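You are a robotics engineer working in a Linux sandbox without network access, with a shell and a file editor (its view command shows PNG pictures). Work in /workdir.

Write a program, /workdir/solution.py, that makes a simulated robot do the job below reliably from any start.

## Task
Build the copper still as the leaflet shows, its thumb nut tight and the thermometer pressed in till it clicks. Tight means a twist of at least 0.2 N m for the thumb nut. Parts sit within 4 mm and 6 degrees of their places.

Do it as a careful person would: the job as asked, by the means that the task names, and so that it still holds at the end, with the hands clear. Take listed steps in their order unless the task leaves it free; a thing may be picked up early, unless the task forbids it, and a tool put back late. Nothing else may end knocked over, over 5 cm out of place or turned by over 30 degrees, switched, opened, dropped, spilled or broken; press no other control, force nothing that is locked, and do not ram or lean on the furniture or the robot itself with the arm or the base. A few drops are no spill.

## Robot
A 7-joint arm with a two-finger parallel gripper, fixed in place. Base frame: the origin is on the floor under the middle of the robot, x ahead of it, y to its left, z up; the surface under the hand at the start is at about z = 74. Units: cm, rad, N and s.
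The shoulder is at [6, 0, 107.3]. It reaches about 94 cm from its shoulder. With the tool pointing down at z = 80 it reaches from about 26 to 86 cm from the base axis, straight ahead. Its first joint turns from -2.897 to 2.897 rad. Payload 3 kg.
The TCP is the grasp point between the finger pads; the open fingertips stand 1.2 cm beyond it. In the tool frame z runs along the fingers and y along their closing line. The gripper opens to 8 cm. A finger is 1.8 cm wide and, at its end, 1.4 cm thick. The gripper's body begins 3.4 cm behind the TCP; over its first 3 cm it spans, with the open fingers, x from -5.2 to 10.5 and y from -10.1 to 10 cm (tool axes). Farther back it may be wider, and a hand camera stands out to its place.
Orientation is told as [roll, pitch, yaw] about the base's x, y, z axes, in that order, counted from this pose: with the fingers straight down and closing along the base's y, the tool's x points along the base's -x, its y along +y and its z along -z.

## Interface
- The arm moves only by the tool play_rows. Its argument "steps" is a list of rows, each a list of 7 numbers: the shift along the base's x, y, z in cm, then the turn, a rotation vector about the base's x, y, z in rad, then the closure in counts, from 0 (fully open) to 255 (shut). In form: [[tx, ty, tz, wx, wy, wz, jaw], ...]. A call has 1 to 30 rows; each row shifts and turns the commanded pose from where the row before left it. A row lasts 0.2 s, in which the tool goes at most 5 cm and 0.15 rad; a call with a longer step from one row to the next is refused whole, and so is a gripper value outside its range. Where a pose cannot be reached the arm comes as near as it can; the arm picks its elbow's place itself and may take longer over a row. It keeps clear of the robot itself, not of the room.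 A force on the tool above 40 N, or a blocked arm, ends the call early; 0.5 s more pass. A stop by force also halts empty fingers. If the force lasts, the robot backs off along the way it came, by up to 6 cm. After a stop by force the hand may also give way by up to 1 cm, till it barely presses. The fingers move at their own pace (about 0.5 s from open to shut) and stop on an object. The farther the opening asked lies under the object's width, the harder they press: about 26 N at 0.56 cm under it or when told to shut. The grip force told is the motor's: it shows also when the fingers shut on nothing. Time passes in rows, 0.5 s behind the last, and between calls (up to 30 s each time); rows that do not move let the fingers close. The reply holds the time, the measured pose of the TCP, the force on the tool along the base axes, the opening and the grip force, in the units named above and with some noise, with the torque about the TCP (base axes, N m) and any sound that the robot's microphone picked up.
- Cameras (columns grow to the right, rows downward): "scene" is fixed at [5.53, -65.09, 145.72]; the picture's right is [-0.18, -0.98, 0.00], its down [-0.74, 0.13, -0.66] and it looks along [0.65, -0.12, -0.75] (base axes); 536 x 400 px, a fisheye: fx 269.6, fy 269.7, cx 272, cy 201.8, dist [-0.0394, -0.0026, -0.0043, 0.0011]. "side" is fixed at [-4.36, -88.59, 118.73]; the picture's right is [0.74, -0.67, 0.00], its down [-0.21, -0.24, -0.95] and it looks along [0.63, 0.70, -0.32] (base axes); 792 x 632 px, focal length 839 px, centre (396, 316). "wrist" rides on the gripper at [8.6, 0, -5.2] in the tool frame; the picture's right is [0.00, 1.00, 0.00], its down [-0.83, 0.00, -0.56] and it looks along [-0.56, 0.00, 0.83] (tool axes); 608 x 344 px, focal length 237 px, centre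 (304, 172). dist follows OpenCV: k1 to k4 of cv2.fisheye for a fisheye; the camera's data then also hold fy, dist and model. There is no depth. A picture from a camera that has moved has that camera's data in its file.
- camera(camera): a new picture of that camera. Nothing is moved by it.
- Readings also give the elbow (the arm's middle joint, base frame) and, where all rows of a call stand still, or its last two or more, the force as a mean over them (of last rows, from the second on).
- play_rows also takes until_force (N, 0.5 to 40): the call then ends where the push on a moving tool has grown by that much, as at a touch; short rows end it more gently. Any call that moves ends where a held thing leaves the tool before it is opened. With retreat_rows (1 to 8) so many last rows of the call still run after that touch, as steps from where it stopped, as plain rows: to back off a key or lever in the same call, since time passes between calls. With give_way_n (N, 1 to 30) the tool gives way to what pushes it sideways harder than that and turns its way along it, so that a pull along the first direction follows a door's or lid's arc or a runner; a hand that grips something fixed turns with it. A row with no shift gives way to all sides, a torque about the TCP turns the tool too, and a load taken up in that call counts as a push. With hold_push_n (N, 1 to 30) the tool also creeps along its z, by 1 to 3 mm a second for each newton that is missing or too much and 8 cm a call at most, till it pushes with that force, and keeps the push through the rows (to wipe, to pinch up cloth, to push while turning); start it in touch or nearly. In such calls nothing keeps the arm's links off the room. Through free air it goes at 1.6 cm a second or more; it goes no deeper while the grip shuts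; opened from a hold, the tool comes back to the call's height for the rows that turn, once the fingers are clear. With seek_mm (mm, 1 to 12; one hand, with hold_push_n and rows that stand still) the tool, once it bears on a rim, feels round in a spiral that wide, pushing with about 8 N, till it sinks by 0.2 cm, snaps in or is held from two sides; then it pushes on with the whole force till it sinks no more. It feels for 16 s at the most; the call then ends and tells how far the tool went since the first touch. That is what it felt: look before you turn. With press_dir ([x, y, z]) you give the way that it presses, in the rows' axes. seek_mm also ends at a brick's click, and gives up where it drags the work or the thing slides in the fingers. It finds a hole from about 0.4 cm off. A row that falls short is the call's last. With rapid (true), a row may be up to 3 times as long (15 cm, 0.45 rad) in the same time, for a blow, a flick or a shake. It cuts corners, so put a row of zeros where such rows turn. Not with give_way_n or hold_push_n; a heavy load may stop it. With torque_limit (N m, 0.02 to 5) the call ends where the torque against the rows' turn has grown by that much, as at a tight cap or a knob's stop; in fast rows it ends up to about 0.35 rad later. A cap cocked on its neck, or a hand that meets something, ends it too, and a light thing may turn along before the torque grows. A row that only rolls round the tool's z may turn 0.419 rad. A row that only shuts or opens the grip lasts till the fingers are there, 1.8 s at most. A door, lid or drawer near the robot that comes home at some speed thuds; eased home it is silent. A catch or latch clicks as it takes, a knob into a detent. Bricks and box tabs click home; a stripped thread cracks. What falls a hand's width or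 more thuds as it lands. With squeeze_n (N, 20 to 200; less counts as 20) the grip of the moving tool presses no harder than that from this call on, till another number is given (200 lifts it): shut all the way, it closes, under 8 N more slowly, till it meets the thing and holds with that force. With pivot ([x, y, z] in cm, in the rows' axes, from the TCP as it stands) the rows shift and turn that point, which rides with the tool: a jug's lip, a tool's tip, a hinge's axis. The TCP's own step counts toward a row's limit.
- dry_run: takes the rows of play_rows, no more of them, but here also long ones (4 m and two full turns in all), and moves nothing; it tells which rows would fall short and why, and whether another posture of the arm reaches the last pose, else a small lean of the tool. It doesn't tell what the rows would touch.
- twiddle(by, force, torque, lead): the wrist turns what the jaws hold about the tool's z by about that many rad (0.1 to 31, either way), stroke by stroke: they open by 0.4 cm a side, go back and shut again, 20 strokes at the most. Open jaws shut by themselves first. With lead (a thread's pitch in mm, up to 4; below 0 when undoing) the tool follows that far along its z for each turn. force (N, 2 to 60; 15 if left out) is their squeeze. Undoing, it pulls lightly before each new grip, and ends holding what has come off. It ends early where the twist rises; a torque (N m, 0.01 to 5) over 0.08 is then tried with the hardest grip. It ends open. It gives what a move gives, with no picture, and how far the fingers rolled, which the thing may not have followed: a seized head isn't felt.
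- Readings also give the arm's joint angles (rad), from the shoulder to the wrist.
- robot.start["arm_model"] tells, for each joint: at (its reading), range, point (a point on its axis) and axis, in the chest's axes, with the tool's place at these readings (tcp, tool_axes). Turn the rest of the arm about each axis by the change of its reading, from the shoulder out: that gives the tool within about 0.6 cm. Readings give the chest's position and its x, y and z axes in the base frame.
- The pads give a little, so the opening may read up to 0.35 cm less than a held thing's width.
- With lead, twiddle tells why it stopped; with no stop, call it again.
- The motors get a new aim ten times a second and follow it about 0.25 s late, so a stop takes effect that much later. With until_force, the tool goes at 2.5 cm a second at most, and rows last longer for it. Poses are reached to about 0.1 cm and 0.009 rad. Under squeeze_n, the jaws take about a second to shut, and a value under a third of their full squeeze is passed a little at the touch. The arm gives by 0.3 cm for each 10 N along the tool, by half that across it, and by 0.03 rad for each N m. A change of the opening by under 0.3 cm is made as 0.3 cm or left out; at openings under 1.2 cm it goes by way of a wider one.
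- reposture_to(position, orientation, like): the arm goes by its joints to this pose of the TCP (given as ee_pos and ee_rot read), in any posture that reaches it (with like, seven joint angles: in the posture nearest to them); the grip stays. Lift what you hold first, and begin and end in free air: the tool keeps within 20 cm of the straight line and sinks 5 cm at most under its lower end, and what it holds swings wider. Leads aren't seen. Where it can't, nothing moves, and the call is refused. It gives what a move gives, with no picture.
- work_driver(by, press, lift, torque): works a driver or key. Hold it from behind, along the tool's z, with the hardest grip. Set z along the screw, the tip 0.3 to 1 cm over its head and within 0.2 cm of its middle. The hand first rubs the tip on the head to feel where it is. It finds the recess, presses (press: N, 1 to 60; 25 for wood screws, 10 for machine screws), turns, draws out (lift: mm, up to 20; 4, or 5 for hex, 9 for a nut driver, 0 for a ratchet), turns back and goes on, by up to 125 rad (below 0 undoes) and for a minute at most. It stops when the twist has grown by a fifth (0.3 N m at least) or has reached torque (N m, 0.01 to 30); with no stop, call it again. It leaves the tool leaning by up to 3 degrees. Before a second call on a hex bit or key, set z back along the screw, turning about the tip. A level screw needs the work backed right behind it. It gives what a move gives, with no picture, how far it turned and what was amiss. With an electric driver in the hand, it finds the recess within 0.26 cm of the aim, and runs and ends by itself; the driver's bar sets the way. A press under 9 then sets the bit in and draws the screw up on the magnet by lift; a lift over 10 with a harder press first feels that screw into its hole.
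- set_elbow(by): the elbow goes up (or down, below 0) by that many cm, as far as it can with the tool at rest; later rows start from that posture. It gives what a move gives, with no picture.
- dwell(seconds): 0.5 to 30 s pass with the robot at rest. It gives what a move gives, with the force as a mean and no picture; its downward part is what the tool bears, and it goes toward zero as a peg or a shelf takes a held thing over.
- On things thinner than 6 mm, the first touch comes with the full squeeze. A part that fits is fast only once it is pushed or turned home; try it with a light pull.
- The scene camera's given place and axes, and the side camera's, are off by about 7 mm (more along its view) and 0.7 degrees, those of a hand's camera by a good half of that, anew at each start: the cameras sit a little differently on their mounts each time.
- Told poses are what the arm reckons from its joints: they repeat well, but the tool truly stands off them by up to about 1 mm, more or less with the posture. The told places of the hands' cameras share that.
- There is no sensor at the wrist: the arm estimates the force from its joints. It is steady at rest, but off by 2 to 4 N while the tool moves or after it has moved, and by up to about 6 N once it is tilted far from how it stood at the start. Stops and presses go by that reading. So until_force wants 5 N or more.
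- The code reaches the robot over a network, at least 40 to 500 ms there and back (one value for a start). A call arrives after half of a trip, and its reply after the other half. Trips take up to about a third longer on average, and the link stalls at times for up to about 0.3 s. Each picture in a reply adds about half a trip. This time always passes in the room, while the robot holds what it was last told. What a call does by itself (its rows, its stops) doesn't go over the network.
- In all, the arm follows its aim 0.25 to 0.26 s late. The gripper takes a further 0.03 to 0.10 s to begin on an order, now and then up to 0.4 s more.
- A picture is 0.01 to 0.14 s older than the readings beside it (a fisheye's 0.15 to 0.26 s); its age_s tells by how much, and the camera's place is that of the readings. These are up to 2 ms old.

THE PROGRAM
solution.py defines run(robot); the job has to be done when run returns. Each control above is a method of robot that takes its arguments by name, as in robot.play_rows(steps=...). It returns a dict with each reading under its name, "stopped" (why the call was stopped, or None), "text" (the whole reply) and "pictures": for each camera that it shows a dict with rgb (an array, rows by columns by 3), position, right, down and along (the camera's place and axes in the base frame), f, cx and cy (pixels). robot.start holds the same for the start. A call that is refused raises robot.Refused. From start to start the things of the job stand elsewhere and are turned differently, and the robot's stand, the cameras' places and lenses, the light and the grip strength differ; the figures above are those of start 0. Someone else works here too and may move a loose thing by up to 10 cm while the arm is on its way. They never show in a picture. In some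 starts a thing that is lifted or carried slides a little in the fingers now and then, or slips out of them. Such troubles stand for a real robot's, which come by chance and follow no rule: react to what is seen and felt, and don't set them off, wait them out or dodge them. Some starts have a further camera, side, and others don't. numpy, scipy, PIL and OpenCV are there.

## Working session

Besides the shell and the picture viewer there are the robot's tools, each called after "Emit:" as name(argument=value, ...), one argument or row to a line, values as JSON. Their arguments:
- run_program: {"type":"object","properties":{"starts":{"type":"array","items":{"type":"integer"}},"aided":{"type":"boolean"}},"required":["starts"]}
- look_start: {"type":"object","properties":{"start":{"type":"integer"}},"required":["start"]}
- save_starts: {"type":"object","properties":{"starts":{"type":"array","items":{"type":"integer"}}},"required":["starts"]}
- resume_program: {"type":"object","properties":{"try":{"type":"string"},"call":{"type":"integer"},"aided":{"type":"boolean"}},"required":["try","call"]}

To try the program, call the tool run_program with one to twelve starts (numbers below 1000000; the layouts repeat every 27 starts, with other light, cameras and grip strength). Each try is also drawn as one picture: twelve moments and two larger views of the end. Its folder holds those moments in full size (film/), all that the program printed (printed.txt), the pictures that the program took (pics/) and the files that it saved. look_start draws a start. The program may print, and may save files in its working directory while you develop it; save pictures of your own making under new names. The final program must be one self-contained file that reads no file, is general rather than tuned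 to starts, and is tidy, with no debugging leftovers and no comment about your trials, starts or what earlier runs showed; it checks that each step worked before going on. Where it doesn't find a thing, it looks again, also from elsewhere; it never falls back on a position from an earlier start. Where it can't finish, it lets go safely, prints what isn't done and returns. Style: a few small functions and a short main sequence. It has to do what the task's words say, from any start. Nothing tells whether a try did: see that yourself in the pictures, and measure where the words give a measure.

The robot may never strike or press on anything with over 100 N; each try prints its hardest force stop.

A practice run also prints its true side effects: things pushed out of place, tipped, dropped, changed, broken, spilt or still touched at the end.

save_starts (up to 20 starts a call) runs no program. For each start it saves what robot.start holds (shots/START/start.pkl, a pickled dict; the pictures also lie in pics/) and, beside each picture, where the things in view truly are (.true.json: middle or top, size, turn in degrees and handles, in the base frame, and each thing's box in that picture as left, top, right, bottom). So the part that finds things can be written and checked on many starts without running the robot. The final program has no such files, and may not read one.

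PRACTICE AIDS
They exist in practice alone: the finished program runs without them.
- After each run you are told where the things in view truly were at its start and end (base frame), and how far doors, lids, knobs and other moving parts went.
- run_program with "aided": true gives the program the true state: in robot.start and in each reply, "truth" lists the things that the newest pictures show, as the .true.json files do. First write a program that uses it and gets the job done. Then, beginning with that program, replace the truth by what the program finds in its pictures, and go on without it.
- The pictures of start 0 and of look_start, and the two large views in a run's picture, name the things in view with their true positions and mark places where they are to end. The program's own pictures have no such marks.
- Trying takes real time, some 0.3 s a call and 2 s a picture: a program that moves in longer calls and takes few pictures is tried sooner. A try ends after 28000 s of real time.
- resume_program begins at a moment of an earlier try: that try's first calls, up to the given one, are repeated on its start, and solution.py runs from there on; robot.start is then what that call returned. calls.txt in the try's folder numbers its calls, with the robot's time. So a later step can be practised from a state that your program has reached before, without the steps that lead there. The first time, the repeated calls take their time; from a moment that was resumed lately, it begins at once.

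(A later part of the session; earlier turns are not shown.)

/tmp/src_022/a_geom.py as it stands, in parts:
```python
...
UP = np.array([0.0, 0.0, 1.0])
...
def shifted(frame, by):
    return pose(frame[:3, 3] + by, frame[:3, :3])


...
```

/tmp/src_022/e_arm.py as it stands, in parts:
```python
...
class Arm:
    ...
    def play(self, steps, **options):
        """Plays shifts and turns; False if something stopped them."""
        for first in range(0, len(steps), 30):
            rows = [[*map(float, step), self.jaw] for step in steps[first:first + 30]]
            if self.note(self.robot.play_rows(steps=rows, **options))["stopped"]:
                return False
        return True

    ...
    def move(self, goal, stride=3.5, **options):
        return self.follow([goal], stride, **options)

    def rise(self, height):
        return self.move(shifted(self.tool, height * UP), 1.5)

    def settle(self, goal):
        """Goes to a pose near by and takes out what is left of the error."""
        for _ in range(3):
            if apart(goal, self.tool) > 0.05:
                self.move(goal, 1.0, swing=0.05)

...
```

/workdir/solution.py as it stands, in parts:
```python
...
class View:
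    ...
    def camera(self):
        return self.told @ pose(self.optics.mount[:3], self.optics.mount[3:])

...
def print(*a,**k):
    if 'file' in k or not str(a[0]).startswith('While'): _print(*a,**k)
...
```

View /tmp/v.png

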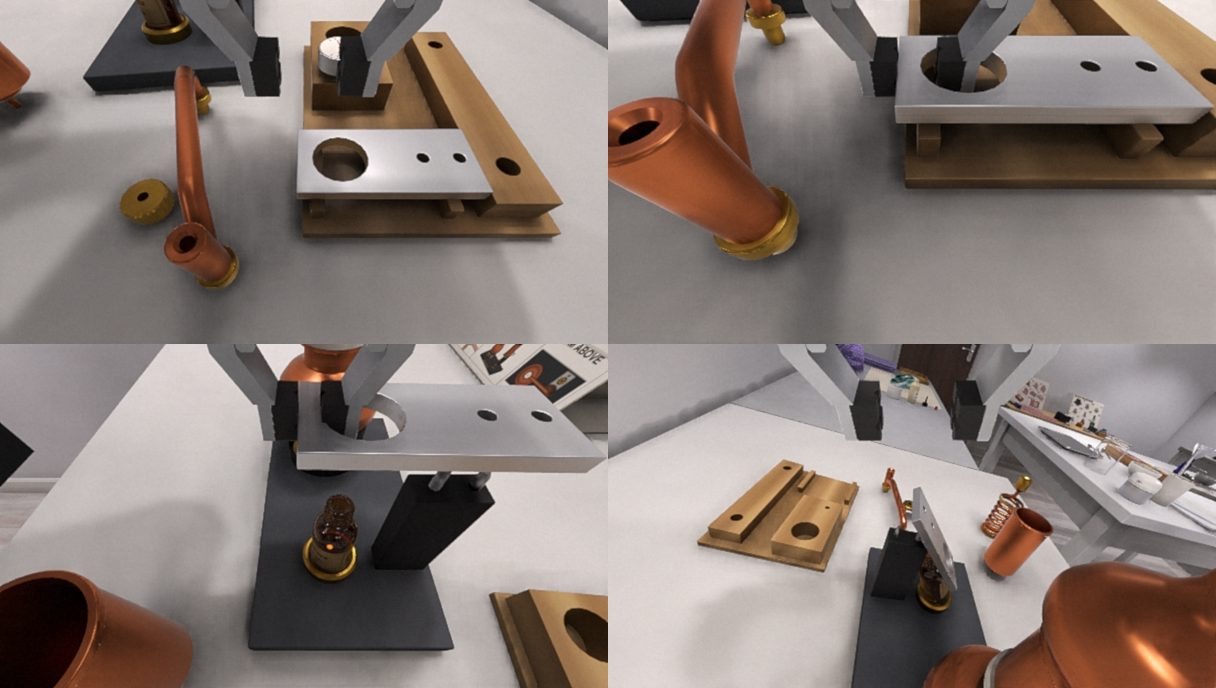

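```bash
cd /workdir && for r in runs/022_start* runs/017_*; do echo "== $r"; grep -h "grasp bracket\|held bracket\|hand bracket" $r/trace.txt | cut -c1-150 | head -8; done 2>&1 | cut -c1-150 | grep -v "^$" | head -75
```

```text
== runs/022_start1
 404  621s  81c grasp bracket [0.   4.   1.35] lean 0 [-0.59 78.45 77.35  0.46  0.    0.  ] dq [ 0.18  0.03 -0.34 -0.01  0.34  0.03 -0.13]
 411  629s  81c held bracket corr [ 0.    0.02 -0.03] err [0.   0.09 0.  ] tilt 0/0 yaw -98/-97.0 w 4.75
 450  698s  91c grasp bracket [0.   4.   1.35] lean 0 [-0.59 79.24 77.95  0.4   0.01 -0.06] dq [ 0.01  0.   -0.01 -0.    0.02 -0.   -0.01]
 457  706s  91c held bracket corr [0.01 0.07 0.  ] err [0.06 0.09 0.04] tilt 4/3 yaw -101/-100.0 w 4.75
 464  715s  91c hand bracket 0.84 [ 0.   -0.    0.01] 0.0 err [-0.02  0.08  0.08] tilt 0/0 yaw -90/-89.0 w 4.75
 474  726s  91c hand bracket 0.92 [0. 0. 0.] 0.0 err [-0.02  0.11  0.09] tilt 0/0 yaw -90/-89.0 w 4.75
 484  737s  92c hand bracket 0.94 [0.   0.   0.01] 0.0 err [-0.01  0.16  0.02] tilt 0/1 yaw -90/-89.0 w 4.75
 494  746s  92c hand bracket 0.92 [0.   0.01 0.  ] 0.0 err [-0.06  0.08  0.01] tilt 0/1 yaw -90/-89.0 w 4.75
== runs/022_start10
 385  643s  78c grasp bracket [0.   4.07 1.46] lean 8 [-0.51 75.35 77.46  0.5   0.    0.14] dq [ 0.08  0.01 -0.15  0.    0.13  0.   -0.05]
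 392  652s  78c held bracket corr [ 0.04  0.06 -0.09] err [-0.04 -0.1   0.02] tilt 0/0 yaw -90/-91.0 w 4.75
 399  662s  79c hand bracket 0.82 [ 0.   -0.    0.01] 0.0 err [-0.03 -0.02  0.1 ] tilt 0/1 yaw -90/-91.0 w 4.75
== runs/022_start11
 379  533s  75c grasp bracket [0.   2.6  1.05] lean 16 [-2.12 72.87 77.05  0.55  0.    0.28] dq [ 0.29  0.1  -0.65 -0.02  0.59  0.05 -0.19]
 386  540s  75c held bracket corr [ 0.08 -0.02  0.01] err [ 0.03 -0.03 -0.01] tilt 0/0 yaw -180/180.0 w 4.74
 393  549s  75c hand bracket 0.84 [ 0.01 -0.    0.01] 0.0 err [ 0.1  -0.03 -0.08] tilt 0/1 yaw -180/-180.0 w 4.74
== runs/022_start17
 481  688s  88c grasp bracket [-0.14 -4.77  1.53] lean 16 [-0.66 83.71 77.53  2.7  -0.    0.28] dq [ 0.03  0.   -0.05 -0.    0.03 -0.   -0.  ]
 488  696s  88c held bracket corr [-0.02 -0.11 -0.14] err [-0.13 -0.09 -0.02] tilt 0/0 yaw -63/-63.0 w 0.9
 496  712s  89c hand bracket 0.91 [ 0. -0.  0.] 0.0 err [0.   0.1  0.14] tilt 0/0 yaw -90/-90.0 w 0.9
 522  752s  96c grasp bracket [0.   4.07 1.46] lean 8 [ 0.45 54.28 75.47 -0.45 -0.    0.14] dq [ 0.23  0.01 -0.23 -0.01  0.19  0.02 -0.13]
 529  760s  96c held bracket corr [ 0.01 -0.02 -0.  ] err [-0.    0.02  0.03] tilt 0/0 yaw -90/-90.0 w 4.72
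 536  771s  96c hand bracket 0.92 [-0. -0. -0.] 0.0 err [0.07 0.1  0.03] tilt 0/0 yaw -90/-89.0 w 4.72
== runs/022_start18
 383  565s  80c grasp bracket [ 0.   -4.77  0.85] lean 0 [-0.29 74.68 76.85  1.73  0.    0.  ] dq [ 0.18  0.02 -0.25 -0.01  0.25  0.02 -0.12]
 390  577s  80c held bracket corr [-0.01  0.16 -0.06] err [0.21 0.1  0.02] tilt 0/0 yaw -97/-97.0 w 1.58
== runs/022_start2
 400  600s  70c grasp bracket [-0.    2.53  1.46] lean 8 [-0.56 80.8  77.46  0.29  0.   -0.14] dq [ 0.17  0.02 -0.29 -0.01  0.32  0.03 -0.13]
 407  608s  70c held bracket corr [ 0.03 -0.02 -0.01] err [ 0.04 -0.06 -0.  ] tilt 0/0 yaw -106/-106.0 w 4.74
 414  617s  70c hand bracket 0.83 [0.01 0.   0.01] 0.0 err [ 0.05 -0.05  0.  ] tilt 0/0 yaw -90/-90.0 w 4.74
== runs/022_start21
 386  640s  76c grasp bracket [0.   4.   1.35] lean 0 [-1.37 75.86 77.35  0.55  0.    0.  ] dq [-0.07  0.    0.11  0.   -0.11  0.    0.05]
 393  649s  76c held bracket corr [ 0.07  0.03 -0.02] err [ 0.05 -0.03  0.02] tilt 0/0 yaw -137/-137.0 w 4.73
 400  659s  76c hand bracket 0.86 [0.   0.   0.01] 0.0 err [0.03 0.11 0.01] tilt 0/0 yaw -135/-135.0 w 4.73
== runs/022_start22
 403  741s  89c grasp bracket [0.   4.   1.35] lean 0 [-0.41 78.49 77.35  0.55  0.    0.  ] dq [ 0.07  0.01 -0.13 -0.    0.13  0.   -0.05]
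 410  750s  89c held bracket corr [ 0.02 -0.02 -0.01] err [-0.05  0.    0.02] tilt 0/0 yaw -82/-82.0 w 4.76
 417  762s  90c hand bracket 0.92 [-0. -0.  0.] 0.0 err [-0.    0.    0.05] tilt 0/0 yaw -90/-90.0 w 4.76
== runs/022_start23
 507  794s 110c grasp bracket [0.   2.6  1.05] lean 16 [-0.52 73.65 77.05  0.58 -0.    0.28] dq [ 0.17  0.03 -0.41  0.    0.37  0.01 -0.11]
 514  802s 110c held bracket corr [ 0.06  0.02 -0.03] err [-0.11  0.03  0.  ] tilt 0/0 yaw -86/-86.0 w 4.75
 551  873s 120c grasp bracket [0.   2.6  1.05] lean 16 [-0.52 73.56 77.05  0.58 -0.    0.28] dq [ 0.01 -0.   -0.04  0.    0.02 -0.   -0.01]
 558  881s 120c held bracket corr [ 0.07  0.05 -0.03] err [-0.09 -0.02 -0.02] tilt 1/0 yaw -86/-86.0 w 4.75
 565  891s 121c hand bracket 0.93 [-0.    0.01  0.  ] 0.0 err [-0.08  0.05  0.02] tilt 0/1 yaw -90/-90.0 w 4.75
== runs/022_start3
 419  736s  75c grasp bracket [ 0.   -4.77  1.35] lean 0 [-0.64 75.71 77.35  2.39  0.    0.  ] dq [-0.06  0.    0.09 -0.   -0.09  0.    0.04]
 426  745s  75c held bracket corr [ 0.03 -0.21 -0.01] err [-0.21 -0.1  -0.01] tilt 0/0 yaw -79/-79.0 w 0.9
 433  756s  76c hand bracket 0.91 [-0. -0. -0.] 0.0 err [0.03 0.   0.03] tilt 0/0 yaw -90/-90.0 w 0.9
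 443  768s  76c hand bracket 0.92 [-0.01 -0.   -0.01] 0.0 err [ 0.05 -0.04  0.02] tilt 0/0 yaw -90/-90.0 w 0.9
 453  780s  76c hand bracket 0.82 [-0.01 -0.01 -0.01] 0.0 err [ 0.08 -0.03 -0.05] tilt 0/1 yaw -90/-90.0 w 0.9
== runs/022_start4
 385  574s  70c grasp bracket [0.   2.6  0.96] lean 8 [-0.44 75.7  76.96  0.31  0.    0.14] dq [ 0.11  0.01 -0.21 -0.    0.2   0.   -0.07]
 392  582s  71c held bracket corr [ 0.06  0.03 -0.  ] err [ 0.01 -0.03 -0.01] tilt 0/0 yaw -97/-97.0 w 4.74
 399  591s  71c hand bracket 0.90 [-0.01 -0.   -0.01] 0.0 err [-0.02  0.05  0.01] tilt 0/1 yaw -90/-90.0 w 4.74
== runs/022_start5
 516  791s  98c grasp bracket [-0.2  -4.77  1.57] lean 24 [-0.74 83.73 77.57  2.62 -0.    0.42] dq [ 0.15  0.02 -0.23  0.    0.23 -0.03 -0.09]
 522  797s  98c held bracket corr [ 0.05 -0.2   0.  ] err [-0.17 -0.03 -0.02] tilt 0/0 yaw -72/-72.0 w 0.9
 530  812s  99c hand bracket 0.89 [ 0.01 -0.    0.01] 0.0 err [-0.    0.12  0.04] tilt 0/0 yaw -90/-90.0 w 0.9
 558  861s 108c grasp bracket [0.   4.   1.35] lean 0 [ 0.15 45.79 75.34 -0.14 -0.01  0.  ] dq [ 0.47  0.03 -0.41 -0.01  0.33  0.02 -0.24]
 565  869s 108c held bracket corr [-0.03 -0.01 -0.03] err [-0.1   0.03  0.01] tilt 1/0 yaw -90/-90.0 w 4.76
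 573  881s 108c hand bracket 0.88 [-0.   -0.01 -0.01] 0.0 err [-0.11 -0.04  0.05] tilt 0/0 yaw -90/-90.0 w 4.76
== runs/017_start1
== runs/017_start13
 905 1604s 199c grasp bracket [0.   1.4  1.05] lean 16 [-0.53 60.02 77.07  0.39 -0.    0.27] dq [ 0.06  0.   -0.07  0.    0.03 -0.   -0.02]
 912 1613s 199c held bracket corr [ 0.04  0.02 -0.03] err [-0.04  0.08  0.  ] tilt 1/0 yaw -98/-98.0 w 4.73
 919 1622s 200c hand bracket 0.92 [-0.    0.01  0.  ] 0.0 err [-0.06  0.12  0.03] tilt 0/1 yaw -90/-90.0 w 4.73
== runs/017_start4
== runs/017_start7
 416  620s 110c grasp bracket [0.   1.47 1.46] lean 8 [-0.61 76.68 77.35  0.58 -0.01  0.15] dq [ 0.11  0.01 -0.24  0.    0.21  0.   -0.07]
 423  628s 110c held bracket corr [-0.02  0.02 -0.12] err [ 0.07 -0.05 -0.1 ] tilt 1/0 yaw -92/-92.0 w 4.74
 430  637s 111c hand bracket 0.92 [-0.    0.   -0.01] 0.0 err [0.08 0.01 0.02] tilt 0/1 yaw -90/-89.0 w 4.74
```

```bash
cd /workdir && awk '/MOVE neck -> neck/{f=1} f' runs/022_start22/trace.txt | cut -c1-200 | head -70
```

```text
 613 1284s 119c MOVE neck -> neck seat
 616 1308s 127c straighten
 622 1320s 127c refine neck 0.90 [-0.05  0.17  0.  ] err [-0.05  0.13  0.  ] tilt 0/0 yaw 88/87.0
 629 1337s 136c refine neck 0.81 [-0.06  0.01  0.  ] err [-0.11  0.15  0.  ] tilt 0/0 yaw 87/87.0
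 636 1356s 144c refine neck 0.91 [ 0.04 -0.06  0.  ] err [-0.07  0.09  0.  ] tilt 0/0 yaw 87/87.0
 640 1369s 152c grasp neck [ 5.   -0.08  4.58] lean 29 [ 0.05 66.11 78.58  1.54  0.42  0.26] dq [ 0.05  0.   -0.1   0.    0.05 -0.   -0.03]
 647 1378s 152c held neck corr [-0.02 -0.04 -0.1 ] err [-0.15  0.09 -0.01] tilt 0/4 yaw 87/91.0 w 1.09
 655 1396s 152c hand neck 0.57 [-0. -0. -0.] 0.0 err [ 0.23 -0.16  0.08] tilt 0/4 yaw -90/-86.0 w 1.09
 655 1396s 152c   slid False err [ 0.19 -0.14 -0.01] tilt 0/4 yaw -90/-86.0
 659 1404s 152c   down True [ 0.06 -0.04  1.12] [-2.1, -1.6, 0.5]
 665 1410s 153c hand neck 0.54 [ 0. -0. -0.] 0.0 err [ 0.27 -0.16 -0.01] tilt 0/4 yaw -90/-86.0 w 1.09
 665 1410s 153c   slid False err [ 0.23 -0.13 -0.1 ] tilt 0/4 yaw -90/-86.0
 669 1417s 153c   down True [ 0.23 -0.02  1.28] [-1.6, -0.4, -0.5]
 675 1422s 153c hand neck 0.54 [-0. -0. -0.] 0.0 err [ 0.26 -0.18  0.04] tilt 0/4 yaw -90/-86.0 w 1.09
 675 1422s 153c   slid False err [ 0.23 -0.16 -0.06] tilt 0/4 yaw -90/-86.0
 679 1431s 153c   down True [-0.28 -0.05  0.37] [-1.8, -1.4, -0.3]
 685 1437s 154c hand neck 0.55 [-0. -0. -0.] 0.0 err [ 0.33 -0.23 -0.33] tilt 0/6 yaw -89/-84.0 w 1.09
 685 1437s 154c   slid False err [ 0.29 -0.21 -0.43] tilt 0/6 yaw -89/-84.0
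 689 1444s 154c   down True [0.08 0.19 1.4 ] [-2.1, -1.1, 0.2]
 695 1449s 154c hand neck 0.51 [ 0. -0. -0.] 0.0 err [ 0.4  -0.31 -0.27] tilt 0/6 yaw -90/-84.0 w 1.09
 695 1449s 154c   slid False err [ 0.36 -0.29 -0.37] tilt 0/6 yaw -90/-84.0
 699 1458s 154c   down True [-0.08 -0.34  0.33] [-2.5, -0.6, 0.6]
 711 1481s 156c about neck 0.65 3 [59.19  5.07 99.11] err [-0.19 -0.13 -0.05] tilt 12/5 yaw -83/-85.0 seat [-0.9   0.04  0.71]
 711 1481s 156c MOVE neck -> neck seat
 719 1501s 157c refine neck 0.78 [-0.12  0.39  0.  ] err [-0.32  0.25 -0.05] tilt 12/5 yaw -85/-85.0
 723 1506s 157c grasp neck [0.  0.  4.4] lean 0 [  0.09  53.95 103.41  -1.56  -0.14   0.17] dq [ 0.2   0.   -0.2  -0.    0.04  0.   -0.02]
 730 1516s 157c held neck corr [ 0.04  0.01 -0.27] err [-0.33  0.25 -0.03] tilt 12/5 yaw -85/-85.0 w 1.09
 737 1524s 158c hand neck 0.64 [-0.  0. -0.] 0.0 err [-0.27  0.21  0.17] tilt 0/11 yaw -90/-90.0 w 1.09
 737 1524s 158c   slid False err [-0.26  0.17 -0.1 ] tilt 0/11 yaw -90/-90.0
 741 1531s 158c   down True [-0.04 -0.07  1.08] [-0.4, -1.1, 2.6]
 747 1537s 158c hand neck 0.67 [ 0.   -0.01 -0.  ] 0.0 err [-0.31  0.16  0.11] tilt 0/11 yaw -90/-90.0 w 1.09
 747 1537s 158c   slid False err [-0.29  0.12 -0.16] tilt 0/11 yaw -90/-90.0
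 751 1544s 158c   down True [ 0.27 -0.05  1.13] [-1.7, -0.2, 0.9]
 757 1550s 159c hand neck 0.67 [ 0.   -0.01 -0.  ] 0.0 err [-0.36  0.13  0.13] tilt 0/10 yaw -89/-89.0 w 1.09
 757 1550s 159c   slid False err [-0.34  0.08 -0.14] tilt 0/10 yaw -89/-89.0
 761 1558s 159c   down True [-0.08 -0.06  0.57] [-2.5, 0.0, -0.1]
 767 1564s 159c hand neck 0.60 [-0.   -0.01 -0.  ] 0.0 err [-0.34  0.01  0.04] tilt 0/11 yaw -90/-90.0 w 1.09
 767 1564s 159c   slid False err [-0.32 -0.03 -0.23] tilt 0/11 yaw -90/-90.0
 771 1571s 159c   down True [0.01 0.22 0.99] [-1.4, -1.1, 1.8]
 777 1577s 159c hand neck 0.68 [-0. -0. -0.] 0.0 err [-0.37  0.09 -0.02] tilt 0/12 yaw -90/-90.0 w 1.09
 777 1577s 159c   slid False err [-0.36  0.05 -0.29] tilt 0/12 yaw -90/-90.0
 781 1585s 159c   down True [-0.01 -0.23  1.06] [-1.6, 0.0, 1.3]
 787 1591s 160c hand neck 0.67 [-0. -0. -0.] 0.0 err [-0.32  0.1   0.03] tilt 0/12 yaw -89/-89.0 w 1.09
 787 1591s 160c   slid False err [-0.31  0.06 -0.24] tilt 0/12 yaw -89/-89.0
 791 1598s 160c   down True [0.21 0.29 1.02] [-1.6, 0.5, 0.6]
 797 1604s 160c hand neck 0.58 [-0.   -0.01 -0.  ] 0.0 err [-0.3   0.11  0.04] tilt 0/12 yaw -90/-90.0 w 1.09
 797 1604s 160c   slid False err [-0.28  0.07 -0.23] tilt 0/12 yaw -90/-90.0
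 801 1612s 160c   down True [-0.26 -0.25  0.99] [-1.6, -1.1, 1.5]
 807 1618s 161c hand neck 0.61 [-0.   -0.01 -0.  ] 0.0 err [-0.34  0.17 -0.02] tilt 0/12 yaw -89/-89.0 w 1.09
 807 1618s 161c   slid False err [-0.32  0.13 -0.29] tilt 0/12 yaw -89/-89.0
 811 1626s 161c   down True [-0.26  0.21  0.83] [-1.4, 0.2, 1.2]
 817 1632s 162c hand neck 0.65 [-0. -0. -0.] 0.0 err [-0.35  0.09 -0.02] tilt 0/12 yaw -90/-90.0 w 1.09
 817 1632s 162c   slid False err [-0.34  0.04 -0.29] tilt 0/12 yaw -90/-90.0
 821 1639s 162c   down True [ 0.17 -0.27  1.06] [-2.4, -0.8, 1.2]
 822 1640s 162c TROUBLE the neck does not go in
 829 1653s 162c hand neck 0.59 [-0.  0. -0.] 0.0 err [-0.42 -0.14 -0.04] tilt 0/12 yaw -60/-60.0 w 1.05
 829 1653s 162c   slid False err [-0.39 -0.17 -0.31] tilt 0/12 yaw -60/-60.0
 833 1661s 162c   down True [-0.03  0.05 -0.26] [-2.5, -0.3, 1.5]
 845 1685s 164c about neck 0.36 3 [46.99 33.98 73.5 ] err [0.85 0.3  1.14] tilt 12/93 yaw -69/-63.0 seat [-13.11  28.96 -24.9 ]
 845 1685s 164c LOSE neck inspect
 845 1685s 164c recovered
 856 1716s 165c refine neck 0.00 False 
 856 1716s 169c refine neck 0.75 [0.35 0.19 0.  ] err [-0.   -0.04 -0.25] tilt 96/93 yaw -63/-63.0
 856 1716s 169c refine neck 0.33 [-1.63 -0.91  0.  ] err [-2.06 -0.96 -0.25] tilt 96/93 yaw 118/-63.0
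 856 1716s 169c search neck 0.75 [48.09 34.47 75.04] 96 err [-0.   -0.04 -0.25] tilt 96/93 yaw -63/-63.0
 867 1752s 170c refine neck 0.00 False 
 867 1752s 170c refine neck 0.80 [0. 0. 0.] err [-0.04 -0.03 -0.05] tilt 94/93 yaw -63/-63.0
 867 1752s 171c refine neck 0.30 [-1.6  -1.68  0.  ] err [-1.65 -1.69 -0.05] tilt 94/93 yaw 117/-63.0
 867 1752s 171c search neck 0.80 [48.07 34.48 75.14] 94 err [-0.04 -0.03 -0.05] tilt 94/93 yaw -63/-63.0
 867 1752s 171c about neck 0.65 3 [48.05 34.4  75.23] err [-0.04 -0.1  -0.14] tilt 98/93 yaw -63/-63.0 seat [-12.05  29.38 -23.17]
```

```bash
cd /workdir && awk '/ 867 1752s 171c about/{f=1} f' runs/022_start22/trace.txt | grep -v "refine\|slid False" | cut -c1-190 | head -50; echo ======; awk '/MOVE neck -> neck/{f=1} f' runs/022_start23/trace.txt | grep -v "refine\|slid False" | cut -c1-190 | head -50
```

```text
 867 1752s 171c about neck 0.65 3 [48.05 34.4  75.23] err [-0.04 -0.1  -0.14] tilt 98/93 yaw -63/-63.0 seat [-12.05  29.38 -23.17]
 867 1752s 177c MOVE neck -> neck park
 878 1782s 183c grasp neck [0.   0.6  4.36] lean 94 [ 0.71 50.15 75.43  1.33 -0.    0.  ] dq [-0.36  0.02  0.33 -0.01 -0.28  0.02  0.2 ]
 885 1791s 183c held neck corr [-0.07 -0.1  -0.05] err [-0.02  0.02 -0.05] tilt 94/94 yaw -63/-63.0 w 1.09
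 893 1808s 183c hand neck 0.70 [ 0.   -0.01  0.  ] 0.0 err [ 0.02 -0.    0.12] tilt 94/94 yaw 120/120.0 w 1.09
 897 1815s 183c   down True [ 0.03 -0.01 -0.  ] [-1.7, -1.6, -0.2]
 909 1839s 184c about neck 0.80 3 [44.81 32.94 75.13] err [-0.05 -0.02 -0.05] tilt 94/93 yaw 120/120.0 seat [-15.29  27.92 -23.27]
 909 1839s 187c MOVE neck -> neck seat
 921 1869s 192c grasp neck [7.   0.74 2.14] lean 48 [ 0.83 54.81 75.73 -0.3  -0.    0.8 ] dq [ 0.16  0.02 -0.24 -0.01  0.19  0.03 -0.09]
 928 1878s 193c held neck corr [-0.05  0.14  0.06] err [ 0.05  0.04 -0.11] tilt 94/94 yaw 121/119.0 w 1.95
 936 1895s 193c hand neck 0.61 [-0. -0. -0.] 0.0 err [-0.2  -0.14  0.08] tilt 0/2 yaw -90/-90.0 w 1.95
 940 1903s 193c   down True [0.01 0.02 0.64] [-1.6, -0.3, 0.8]
 946 1910s 194c hand neck 0.68 [-0. -0. -0.] 0.0 err [-0.23 -0.09  0.02] tilt 0/2 yaw -90/-90.0 w 1.95
 950 1917s 194c   down True [0.15 0.01 0.62] [-2.1, 0.0, 1.9]
 956 1923s 194c hand neck 0.60 [ 0. -0.  0.] 0.0 err [-0.2  -0.08  0.08] tilt 0/1 yaw -89/-89.0 w 1.95
 960 1931s 194c   down True [-0.17  0.03  0.65] [-0.8, 0.1, 1.0]
 966 1937s 194c hand neck 0.62 [-0. -0. -0.] 0.0 err [-0.12 -0.14  0.02] tilt 0/1 yaw -89/-90.0 w 1.95
 970 1945s 194c   down True [0.09 0.16 0.61] [-1.0, -1.3, 1.5]
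 976 1950s 195c hand neck 0.65 [-0. -0. -0.] 0.0 err [-0.14 -0.12  0.02] tilt 0/1 yaw -89/-90.0 w 1.95
 980 1958s 195c   down True [ 0.09 -0.1   0.62] [-0.8, 1.3, 1.6]
 986 1964s 195c hand neck 0.69 [-0.04 -0.   -0.04] 0.0 err [-0.14 -0.09  0.01] tilt 0/1 yaw -90/-90.0 w 1.95
 990 1972s 195c   down True [0.23 0.23 0.62] [-1.8, -2.0, 0.7]
 996 1978s 195c hand neck 0.67 [-0.07 -0.   -0.07] 0.0 err [-0.1  -0.11 -0.02] tilt 0/1 yaw -90/-90.0 w 1.95
1000 1985s 195c   down True [-0.24 -0.28  1.17] [-0.6, 0.7, 0.8]
1006 1991s 195c hand neck 0.73 [-0.24 -0.    0.14] 7.1 err [-0.05 -0.06 -0.14] tilt 7/0 yaw -90/-90.0 w 1.95
1006 1991s 195c   slid True err [ 0.09 -0.01 -0.1 ] tilt 7/0 yaw -90/-90.0
1011 1997s 195c hand neck 0.67 [ 0.   -0.    0.01] 0.0 err [-0.08 -0.1  -0.09] tilt 0/7 yaw -90/-90.0 w 1.95
1015 2004s 195c   down True [-0.21  0.2   0.64] [-0.2, -0.4, 0.8]
1021 2010s 196c hand neck 0.72 [-0. -0. -0.] 0.0 err [-0.07 -0.1  -0.11] tilt 0/7 yaw -89/-90.0 w 1.95
1025 2018s 196c   down True [ 0.19 -0.16  0.61] [-2.6, 0.8, 2.2]
1026 2020s 196c TROUBLE the neck does not go in
1027 2021s 196c TROUBLE the neck cannot be put there as it is held
1028 2024s 196c LOSE neck recover
1031 2029s 196c recovered
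1040 2052s 196c   [ play_rows stopped in row 15: the force on the tool passed its limit at 52 N (the None [60.39, 5.33, 104.62] ]
1040 2056s 196c TROUBLE stopped in row 15: the force on the tool passed its limit at 52 N (the readings are from after the stop); the 
1043 2060s 196c recovered
1051 2075s 197c   [ play_rows stopped in row 15: the force on the tool passed its limit at 49 N (the None [60.22, 5.38, 104.52] ]
1051 2080s 197c TROUBLE stopped in row 15: the force on the tool passed its limit at 49 N (the readings are from after the stop); the 
1054 2084s 197c recovered
1056 2089s 197c straighten
1065 2107s 201c search neck 0.73 [59.83  4.94 98.39] 5 err [-0.15 -0.02 -0.02] tilt 5/0 yaw -88/-89.0
1076 2136s 202c search neck 0.86 [60.13  4.96 98.4 ] 0 err [-0.07 -0.04  0.  ] tilt 0/0 yaw -89/-89.0
1076 2136s 202c about neck 0.83 3 [60.22  4.94 98.48] err [-0.03 -0.03  0.07] tilt 1/0 yaw -89/-89.0 seat [ 0.13 -0.08  0.08]
1076 2136s 203c MOVE thermometer -> thermometer seat
1088 2159s 203c grasp thermometer [0.  0.  2.9] lean 0 [-0.36 68.9  79.1  -0.02  0.    0.  ] dq [ 0.51  0.12 -0.62 -0.03  0.57  0.09 -0.32]
1095 2169s 203c held thermometer corr [-0.05  0.01  0.01] err [-0.03  0.02  0.  ] tilt 0/0 w 3.04
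1102 2182s 203c hand thermometer 0.72 [-0.  0. -0.] 0.0 err [ 0.01 -0.08 -0.04] tilt 0/0 w 3.04
1106 2190s 203c   down True [ 0.08 -0.01  0.45] [-1.4, -0.6, 2.5]
1114 2197s 203c   [ play_rows None snap [60.07, 12.0, 105.48] ]
======
 768 1390s 141c MOVE neck -> neck seat
 771 1401s 143c straighten
 781 1414s 145c grasp neck [-3.22  0.71  4.35] lean 94 [-0.27 77.44 75.54 -0.39 -0.   -0.14] dq [ 0.05  0.   -0.07  0.    0.07 -0.   -0.03]
 788 1422s 145c held neck corr [ 0.04 -0.13  0.05] err [-0.13  0.38 -0.05] tilt 94/94 yaw 142/148.0 w 1.26
 796 1436s 146c hand neck 0.68 [-0.25  0.   -1.53] 13.5 err [ 1.65 -0.32  0.1 ] tilt 1/6 yaw -75/-89.0 w 1.26
 796 1436s 146c   slid True err [ 1.54 -0.39  0.15] tilt 1/6 yaw -75/-89.0
 802 1442s 146c hand neck 0.68 [ 0. -0.  0.] 0.0 err [ 1.61 -0.62  0.16] tilt 0/5 yaw -89/-102.0 w 1.26
 806 1448s 146c   down True [-0.01 -0.08  0.81] [-1.3, -2.0, 3.1]
 812 1453s 147c hand neck 0.75 [ 0. -0.  0.] 0.0 err [ 1.62 -0.62  0.08] tilt 0/5 yaw -89/-102.0 w 1.26
 816 1459s 147c   down True [ 0.25 -0.01  0.82] [-2.2, -1.3, 5.2]
 822 1464s 147c hand neck 0.74 [ 0. -0.  0.] 0.0 err [ 1.56 -0.65  0.13] tilt 0/5 yaw -88/-102.0 w 1.26
 826 1470s 147c   down True [-0.14  0.03  0.82] [-2.2, -1.3, 4.2]
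 832 1475s 147c hand neck 0.63 [ 0. -0.  0.] 0.0 err [ 1.59 -0.62  0.18] tilt 0/5 yaw -88/-102.0 w 1.26
 836 1481s 148c   down True [-0.04  0.19  0.81] [-2.1, -2.7, 3.9]
 842 1486s 148c hand neck 0.63 [ 0. -0.  0.] 0.0 err [ 1.59 -0.67  0.14] tilt 0/5 yaw -88/-101.0 w 1.26
 846 1494s 148c   down True [ 0.04 -0.26 -0.31] [-2.6, -3.4, 4.7]
 853 1504s 148c straighten
 860 1515s 150c about neck 0.55 3 [54.48  5.46 97.59] err [ 0.46 -0.2   0.35] tilt 10/13 yaw -96/-101.0 seat [-0.77  0.21 -0.81]
 860 1515s 151c MOVE neck -> neck seat
 871 1530s 152c grasp neck [0.  0.  4.4] lean 0 [  0.1   48.3  101.92   1.3    0.05  -0.17] dq [ 0.1  -0.   -0.1  -0.    0.01 -0.    0.  ]
 878 1537s 152c held neck corr [ 0.09  0.13 -0.05] err [ 0.02 -0.2   0.35] tilt 10/12 yaw -101/-101.0 w 1.09
 885 1544s 152c hand neck 0.86 [-0. -0. -0.] 0.0 err [-0.14 -0.    0.5 ] tilt 0/3 yaw -88/-88.0 w 1.09
 889 1551s 152c   down True [0.07 0.01 0.41] [0.4, 0.0, 1.1]
 895 1556s 153c hand neck 0.87 [-0. -0. -0.] 0.0 err [-0.19  0.06  0.44] tilt 0/0 yaw -88/-88.0 w 1.09
 899 1562s 153c   down True [ 0.22 -0.04  0.4 ] [0.2, -1.3, 0.7]
 905 1567s 153c hand neck 0.85 [-0. -0. -0.] 0.0 err [-0.12  0.03  0.41] tilt 0/1 yaw -89/-89.0 w 1.09
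 909 1574s 153c   down True [-0.12 -0.05  0.44] [0.7, -0.4, 1.1]
 915 1579s 153c hand neck 0.86 [ 0. -0. -0.] 0.0 err [-0.18  0.11  0.46] tilt 0/1 yaw -89/-89.0 w 1.09
 919 1586s 153c   down True [0.04 0.23 0.45] [-0.4, -0.5, 1.7]
 925 1590s 154c hand neck 0.85 [ 0.  0. -0.] 0.0 err [-0.19  0.04  0.47] tilt 0/1 yaw -89/-89.0 w 1.09
 929 1597s 154c   down True [ 0.11 -0.15  0.39] [0.6, 1.8, 1.5]
 935 1602s 154c hand neck 0.87 [ 0. -0. -0.] 0.0 err [-0.21  0.03  0.44] tilt 0/0 yaw -89/-89.0 w 1.09
 939 1608s 154c   down True [0.2  0.24 0.82] [0.2, -1.0, -1.7]
 945 1613s 154c hand neck 0.81 [ 0.  0. -0.] 0.0 err [-0.09  0.12  0.37] tilt 0/4 yaw -89/-89.0 w 1.09
 949 1618s 154c   down True [-0.28 -0.22  1.63] [-0.3, -0.2, 3.0]
 955 1622s 155c hand neck 0.87 [-0.  0. -0.] 0.0 err [-0.08  0.08  0.41] tilt 0/3 yaw -88/-88.0 w 1.09
 959 1627s 155c   down True [-0.19  0.26  1.62] [-0.1, 0.5, 1.4]
 965 1632s 155c hand neck 0.87 [-0. -0. -0.] 0.0 err [-0.07  0.03  0.34] tilt 0/3 yaw -89/-89.0 w 1.09
 967 1637s 155c   down True [ 0.35 -0.19  0.39] [0.1, 0.8, 1.5]
 968 1638s 155c TROUBLE the neck does not go in
 970 1640s 155c   [ play_rows stopped in row 20: the held thing left the tool; the commanded pose is thud [39.17, 27.24, 85.75] ]
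 970 1644s 155c TROUBLE stopped in row 20: the held thing left the tool; the commanded pose is now the measured one
 970 1644s 155c LOSE neck recover
 973 1648s 155c recovered
 979 1662s 156c straighten
 986 1674s 159c search neck 0.86 [40.8  24.21 74.  ] 0 err [-0.1  -0.09  0.  ] tilt 0/0 yaw -94/-94.0
 997 1704s 161c search neck 0.86 [40.8  24.22 74.11] 0 err [-0.1  -0.07  0.11] tilt 0/0 yaw -94/-94.0
 997 1704s 162c about neck 0.88 3 [40.8  24.22 74.15] err [-0.1  -0.08  0.15] tilt 0/0 yaw -94/-94.0 seat [-14.45  18.97 -24.25]
 997 1704s 162c MOVE neck -> neck seat
1008 1718s 162c grasp neck [0.  0.  4.4] lean 0 [ 0.61 42.35 78.51  0.9   0.    0.  ] dq [ 0.13  0.   -0.12 -0.    0.03  0.   -0.02]
```

```bash
cd /workdir && awk '/MOVE bracket/{f=1} /MOVE nut/{f=0} f' runs/022_start1/trace.txt | grep -v "refine\|slid False" | cut -c1-170 | head -64; grep -h -B3 -A2 "force on the tool" runs/022_start2/trace.txt runs/022_start11/trace.txt | cut -c1-200
```

```text
 393  598s  75c MOVE bracket -> bracket seat
 404  621s  81c grasp bracket [0.   4.   1.35] lean 0 [-0.59 78.45 77.35  0.46  0.    0.  ] dq [ 0.18  0.03 -0.34 -0.01  0.34  0.03 -0.13]
 411  629s  81c held bracket corr [ 0.    0.02 -0.03] err [0.   0.09 0.  ] tilt 0/0 yaw -98/-97.0 w 4.75
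 413  630s  81c   [ play_rows stopped in row 3: the held thing left the tool; the commanded pose is  None [71.71, -41.52, 84.76] ]
 413  632s  81c TROUBLE stopped in row 3: the held thing left the tool; the commanded pose is now the measured one
 413  632s  81c LOSE bracket recover
 416  635s  81c recovered
 421  644s  81c straighten
 427  652s  82c search bracket 0.62 [ 68.06 -43.29  76.  ] 0 err [-0.04  0.01 -0.3 ] tilt 0/3 yaw -102/-101.0
 432  663s  82c straighten
 439  675s  82c search bracket 0.62 [ 68.08 -43.31  76.  ] 0 err [-0.02 -0.01 -0.3 ] tilt 0/3 yaw -102/-101.0
 439  675s  82c about bracket 0.88 3 [ 68.07 -43.21  76.36] err [-0.05  0.09  0.06] tilt 3/3 yaw -101/-101.0 seat [  0.08 -31.34  -8.94]
 439  675s  86c MOVE bracket -> bracket seat
 450  698s  91c grasp bracket [0.   4.   1.35] lean 0 [-0.59 79.24 77.95  0.4   0.01 -0.06] dq [ 0.01  0.   -0.01 -0.    0.02 -0.   -0.01]
 457  706s  91c held bracket corr [0.01 0.07 0.  ] err [0.06 0.09 0.04] tilt 4/3 yaw -101/-100.0 w 4.75
 464  715s  91c hand bracket 0.84 [ 0.   -0.    0.01] 0.0 err [-0.02  0.08  0.08] tilt 0/0 yaw -90/-89.0 w 4.75
 468  721s  91c   down True [0.04 0.   0.89] [0.9, 1.2, -1.4]
 474  726s  91c hand bracket 0.92 [0. 0. 0.] 0.0 err [-0.02  0.11  0.09] tilt 0/0 yaw -90/-89.0 w 4.75
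 478  732s  91c   down True [0.21 0.   0.99] [-0.4, -0.6, 1.0]
 484  737s  92c hand bracket 0.94 [0.   0.   0.01] 0.0 err [-0.01  0.16  0.02] tilt 0/1 yaw -90/-89.0 w 4.75
 488  742s  92c   down True [-0.18  0.07  1.95] [0.8, -0.8, 1.6]
 494  746s  92c hand bracket 0.92 [0.   0.01 0.  ] 0.0 err [-0.06  0.08  0.01] tilt 0/1 yaw -90/-89.0 w 4.75
 498  752s  92c   down True [0.01 0.14 1.95] [-0.4, -0.1, 0.8]
 504  756s  92c hand bracket 0.92 [0.   0.01 0.  ] 0.0 err [-0.02  0.16  0.06] tilt 0/0 yaw -90/-89.0 w 4.75
 508  761s  92c   down True [-0.04 -0.25  1.94] [2.9, 0.5, -0.7]
 514  766s  92c hand bracket 0.93 [ 0.   -0.    0.01] 0.0 err [-0.07  0.17 -0.01] tilt 0/1 yaw -90/-90.0 w 4.75
 518  771s  92c   down True [0.26 0.23 1.94] [1.5, 0.0, -0.4]
 524  775s  92c hand bracket 0.94 [0.   0.   0.01] 0.0 err [-0.06  0.07  0.05] tilt 0/1 yaw -90/-90.0 w 4.75
 528  780s  92c   down True [-0.27 -0.19  1.97] [1.6, 0.4, 1.6]
 534  785s  92c hand bracket 0.92 [0.   0.   0.01] 0.0 err [-0.05  0.11  0.  ] tilt 0/1 yaw -90/-89.0 w 4.75
 538  790s  92c   down True [-0.31  0.28  1.95] [0.9, -0.7, 0.9]
 544  794s  93c hand bracket 0.89 [0. 0. 0.] 0.0 err [-0.06  0.1  -0.03] tilt 0/1 yaw -90/-89.0 w 4.75
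 548  800s  93c   down True [ 0.29 -0.23  1.93] [1.0, -1.2, 0.1]
 549  801s  93c TROUBLE the bracket does not go in
 556  812s  93c hand bracket 0.91 [0.   0.   0.01] 0.0 err [-0.13  0.1   0.04] tilt 0/1 yaw -90/-90.0 w 4.75
 560  817s  93c   down True [0.04 0.03 0.08] [1.6, -0.7, -1.1]
 571  832s  93c about bracket 0.88 3 [52.94 22.89 74.03] err [-0.06  0.09  0.03] tilt 0/0 yaw -90/-90.0 seat [-15.05  34.76 -11.27]
 571  832s  94c recovered
 571  832s  96c MOVE bracket -> bracket seat
 582  851s 101c grasp bracket [0.   4.07 1.46] lean 8 [ 0.42 55.95 75.47 -0.41 -0.    0.14] dq [-0.01  0.    0.01 -0.    0.01  0.   -0.  ]
 589  859s 101c held bracket corr [ 0.06 -0.    0.01] err [-0.02  0.09  0.03] tilt 0/0 yaw -89/-90.0 w 4.7
 596  871s 101c hand bracket 0.90 [ 0. -0.  0.] 0.0 err [-0.01  0.17  0.02] tilt 0/0 yaw -90/-90.0 w 4.7
 600  878s 101c   down True [0.02 0.   0.47] [3.9, -2.6, -1.7]
 606  883s 101c hand bracket 0.91 [-0. -0.  0.] 0.0 err [-0.05  0.15 -0.02] tilt 0/0 yaw -90/-90.0 w 4.7
 610  889s 101c   down True [ 0.17 -0.03  0.89] [-1.4, -1.7, -1.4]
 616  894s 102c hand bracket 0.90 [-0. -0. -0.] 0.0 err [ 0.01  0.1  -0.01] tilt 0/1 yaw -90/-90.0 w 4.7
 620  899s 102c   down True [-0.24  0.01  1.92] [1.4, -0.1, -0.7]
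 626  904s 102c hand bracket 0.90 [-0. -0. -0.] 0.0 err [0.01 0.13 0.05] tilt 0/1 yaw -90/-90.0 w 4.7
 630  909s 102c   down True [-0.06  0.2   1.92] [0.4, -2.0, -1.6]
 636  913s 102c hand bracket 0.93 [-0.  0. -0.] 0.0 err [-0.05  0.08 -0.01] tilt 0/0 yaw -90/-90.0 w 4.7
 640  919s 102c   down True [ 0.01 -0.14  1.76] [0.8, -0.7, -1.8]
 646  923s 102c hand bracket 0.89 [-0.   -0.01 -0.  ] 0.0 err [ 0.03  0.15 -0.04] tilt 0/0 yaw -90/-90.0 w 4.7
 650  928s 102c   down True [0.26 0.22 1.91] [1.2, -0.6, -1.1]
 656  933s 102c hand bracket 0.90 [-0.   -0.01 -0.  ] 0.0 err [-0.    0.18  0.01] tilt 0/0 yaw -90/-90.0 w 4.7
 660  938s 102c   down True [-0.3  -0.29  1.93] [0.7, 1.9, -1.1]
 666  943s 103c hand bracket 0.90 [ 0.   -0.    0.01] 0.0 err [ 0.03  0.14 -0.01] tilt 0/0 yaw -90/-90.0 w 4.7
 670  948s 103c   down True [-0.27  0.3   1.91] [-0.2, 0.4, -0.3]
 676  952s 103c hand bracket 0.88 [-0.   -0.01 -0.  ] 0.0 err [-0.03  0.11  0.02] tilt 0/0 yaw -90/-90.0 w 4.7
 680  958s 103c   down True [ 0.27 -0.32  1.93] [0.6, -1.2, -0.3]
 681  959s 103c TROUBLE the bracket does not go in
 688  970s 103c hand bracket 0.91 [ 0.   -0.01  0.  ] 0.0 err [-0.02  0.11  0.03] tilt 0/0 yaw -90/-90.0 w 4.7
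 692  976s 103c   down True [0.02 0.03 0.02] [-0.2, 0.1, -0.5]
 703  990s 104c about bracket 0.89 3 [52.97 22.83 74.03] err [-0.13  0.13  0.03] tilt 0/0 yaw -90/-90.0 seat [-15.03  34.7  -11.27]
 703  990s 104c recovered
 308  458s  58c MOVE head -> head seat
 315  468s  58c refine head 0.82 [ 0.09 -0.01  0.  ] err [ 0.05 -0.03  0.  ] tilt 0/0
 319  472s  58c grasp head [0.  0.  7.2] lean 0 [ 0.62 43.29 81.2  -0.1   0.    0.  ] dq [ 0.06  0.   -0.06 -0.    0.01  0.   -0.01]
 324  478s  58c   [ play_rows stopped in row 1: the force on the tool passed its limit at 40 N (the  None [41.17, 25.27, 81.42] ]
 326  480s  58c held head corr [ 0.14  0.03 -0.09] err [ 0.08  0.07 -0.01] tilt 1/0 w 2.14
 333  489s  58c hand head 0.84 [-0.    0.01 -0.  ] 0.0 err [-0.02 -0.07  0.02] tilt 0/1 w 2.14
--
 284  402s  61c MOVE head -> head seat
 291  411s  61c refine head 0.87 [-0.01 -0.02  0.  ] err [ 0.11 -0.    0.  ] tilt 0/0
 295  414s  61c grasp head [0.  0.  7.2] lean 0 [-1.03 72.29 81.2  -0.02  0.    0.  ] dq [ 0.24  0.03 -0.31 -0.    0.27  0.02 -0.14]
 300  420s  61c   [ play_rows stopped in row 1: the force on the tool passed its limit at 40 N (the  None [43.54, -61.85, 81.44] ]
 302  421s  61c held head corr [ 0.01 -0.06 -0.09] err [0.02 0.01 0.  ] tilt 0/0 w 2.16
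 309  431s  61c hand head 0.84 [ 0. -0.  0.] 0.0 err [ 0.06 -0.05  0.07] tilt 0/0 w 2.16
```

```bash
cd /workdir && cat src/a_geom.py src/b_kit.py src/d_plan.py src/e_arm.py > solution.py && cat >> solution.py <<'E'

def run(robot):
    np.set_printoptions(precision=2,suppress=True,linewidth=200)
    r=robot.play_rows(steps=[[0,0,0,0,0,0,255]])
    robot.start=r
    arm=Arm(robot);arm.jaw=255
    top=arm.tool;goal=shifted(top,-3.8*UP)
    def tr():
        T=robot.camera(camera='wrist').get('truth') or []
        return [(t['name'][-7:],t['centre'],t['tilt'],t['yaw']) for t in T if t['name'] in('cooler bracket','still base')]
    print(tr())
    for off in ([0,0,0],[-.2,0,0],[0,.2,0],[0,-.25,0],[.3,.2,0],[0,0,0]):
        t=shifted(goal,off)
        arm.settle(shifted(t,2.5*UP))
        arm.move(shifted(t,-.6*UP),.15,until_force=6)
        print('off',off,'stop',arm.tool[:3,3]-goal[:3,3])
        for k in range(2):
            if arm.tool[2,3]-goal[2,3]<.3: break
            c=arm.reply['clock']
            arm.play([np.zeros(6)]*3,hold_push_n=8,seek_mm=4,press_dir=[0,0,-1])
            print('  seek',arm.tool[:3,3]-goal[:3,3],'%.0fs'%(arm.reply['clock']-c),arm.reply['stopped'],arm.reply['contact_force'],arm.width)
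            if k==0 and off[0]==0 and off[1]==0: print(arm.reply['text'][:700])
        print('  ',tr())
        arm.rise(goal[2,3]+3.8-arm.tool[2,3])
E
```

```text
(no output)
```

Emit:
resume_program(
  try="022_start1",
  call=464,
  aided=true,
)

```text
start 1: the program ran to its end; ended at 786 s after 43 calls; force stops 0; side effects: st arm is still touched; picture: runs/023_start1/film.png
truly, at the start (base frame, cm): spirit burner middle [63.3, 41.0, 75.7], turned 102.0 degrees; stove ring middle [88.9, -3.5, 76.5], turned -82.0 degrees; boiler pot middle [72.3, 20.4, 77.7], turned -12.0 degrees; seal ring middle [47.1, 14.1, 74.7], turned 75.0 degrees; herb column middle [71.1, 35.2, 77.0], turned -122.0 degrees; lavender basket middle [84.6, 7.7, 77.1], turned 111.0 degrees; onion head middle [84.7, 38.3, 77.9], turned 38.0 degrees; receiver bottle middle [81.1, -12.5, 77.9], turned -22.0 degrees; cooler bracket middle [67.2, -43.3, 76.4], turned -98.0 degrees; cooler jacket middle [54.3, -25.3, 79.9], turned 102.0 degrees; cooling coil middle [79.4, -3.1, 80.6], turned 3.0 degrees; swan neck middle [86.5, -25.8, 76.7], turned -22.0 degrees; thumb nut middle [54.7, -2.6, 74.8], turned -117.0 degrees; thermometer middle [65.9, -35.0, 77.7], turned -98.0 degrees
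truly, at the end (base frame, cm): spirit burner middle [65.2, 2.0, 77.5], turned -19.0 degrees; stove ring middle [65.2, 2.1, 78.3], turned -66.0 degrees; boiler pot middle [65.2, 2.2, 83.9], turned -26.0 degrees; seal ring middle [65.2, 2.3, 87.6], turned 59.0 degrees; herb column middle [65.1, 2.3, 90.1], turned -152.0 degrees; lavender basket middle [65.1, 2.4, 91.8], turned 96.0 degrees; onion head middle [65.2, 2.4, 95.8], turned 8.0 degrees; receiver bottle middle [65.2, -12.0, 79.7], turned -22.0 degrees; cooler bracket middle [68.0, -12.0, 89.6], turned -89.0 degrees; cooler jacket middle [54.3, -25.3, 79.9], turned 102.0 degrees; cooling coil middle [79.4, -3.1, 80.6], turned 3.0 degrees; swan neck middle [86.5, -25.8, 76.7], turned -22.0 degrees; thumb nut middle [54.7, -2.6, 74.8], turned -117.0 degrees; thermometer middle [65.9, -35.0, 77.7], turned -98.0 degrees; still base middle [66.5, -5.0, 80.6], turned -90.0 degrees; parts board middle [70.5, -37.2, 75.7], turned -98.0 degrees
truly, parts that move: dial turns from 0 (shut) to 355 (open) degrees: 0 at the start, 0 to 0 on the way, 0 at the end
[('bracket', [67.9, -11.9, 89.4], 0, -89.0), ('ll base', [66.5, -5.0, 80.6], 0, -90.0)]
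off [0, 0, 0] stop [0.07 0.02 1.84]
  seek [ 0.05 -0.05  0.11] 4s stopped in row 3: it sank and bears again, or is held from two sides; the commanded pose is now the measured one [-0.9, 0.3, 2.1] 4.75
clock: 724.8
ee_pos: [72.0, -11.87, 86.63]
ee_rot: [0.002, -0.005, 0.005]
contact_force: [-0.9, 0.3, 2.1]
mean force: [1.4, 0.42, 3.37]
torque: [0.35, -0.2, 0.14]
gripper_width: 4.75
finger_force: 38.0
joint angles: [-0.257, 0.618, 0.087, 1.73, -0.066, 0.791, -0.143]
elbow: [30.41, -5.61, 128.29]
joints allow a turn about the tool's z of: [2.793, -4.014]
the tool went since the first touch: [0.0, -0.01, -0.9]
chest position: [0.0, -0.01, 107.3]
chest axes: [[1.0, 0.0, 0.0], [0.0, 1.0, 0.0], [0.0, 0.0, 1.0]]
stopped in row 3: it sank and bears again, or is held from two sides; the commanded pose is now the measured one
   [('bracket', [68.0, -12.0, 85.7], 0, -89.0), ('ll base', [66.5, -5.0, 80.6], 0, -90.0)]
off [-0.2, 0, 0] stop [-0.19 -0.02  2.01]
  seek [ 0.1  -0.17  0.12] 7s stopped in row 3: it sank and bears again, or is held from two sides; the commanded pose is now the measured one [0.9, -0.2, 1.1] 4.75
   [('bracket', [68.0, -12.1, 85.7], 0, -90.0), ('ll base', [66.5, -5.0, 80.6], 0, -90.0)]
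off [0, 0.2, 0] stop [-0.02  0.16  1.98]
  seek [ 0.07 -0.04  0.09] 7s stopped in row 3: it sank and bears again, or is held from two sides; the commanded pose is now the measured one [-0.6, -0.9, 0.6] 4.75
   [('bracket', [68.0, -12.0, 85.7], 0, -90.0), ('ll base', [66.5, -5.0, 80.6], 0, -90.0)]
off [0, -0.25, 0] stop [ 0.   -0.34  1.93]
  seek [ 0.11 -0.03  0.11] 6s stopped in row 3: it sank and bears again, or is held from two sides; the commanded pose is now the measured one [2.4, -0.8, 0.5] 4.75
   [('bracket', [68.1, -12.0, 85.8], 1, -89.0), ('ll base', [66.5, -5.0, 80.6], 0, -90.0)]
off [0.3, 0.2, 0] stop [0.31 0.24 1.92]
  seek [ 0.19 -0.06  0.1 ] 7s stopped in row 3: it sank and bears again, or is held from two sides; the commanded pose is now the measured one [1.1, -0.7, 1.6] 4.75
   [('bracket', [68.1, -12.0, 85.8], 2, -89.0), ('ll base', [66.5, -5.0, 80.6], 0, -90.0)]
off [0, 0, 0] stop [ 0.1  -0.04  0.28]
   [('bracket', [68.1, -12.0, 86.1], 2, -89.0), ('ll base', [66.5, -5.0, 80.6], 0, -90.0)]
```

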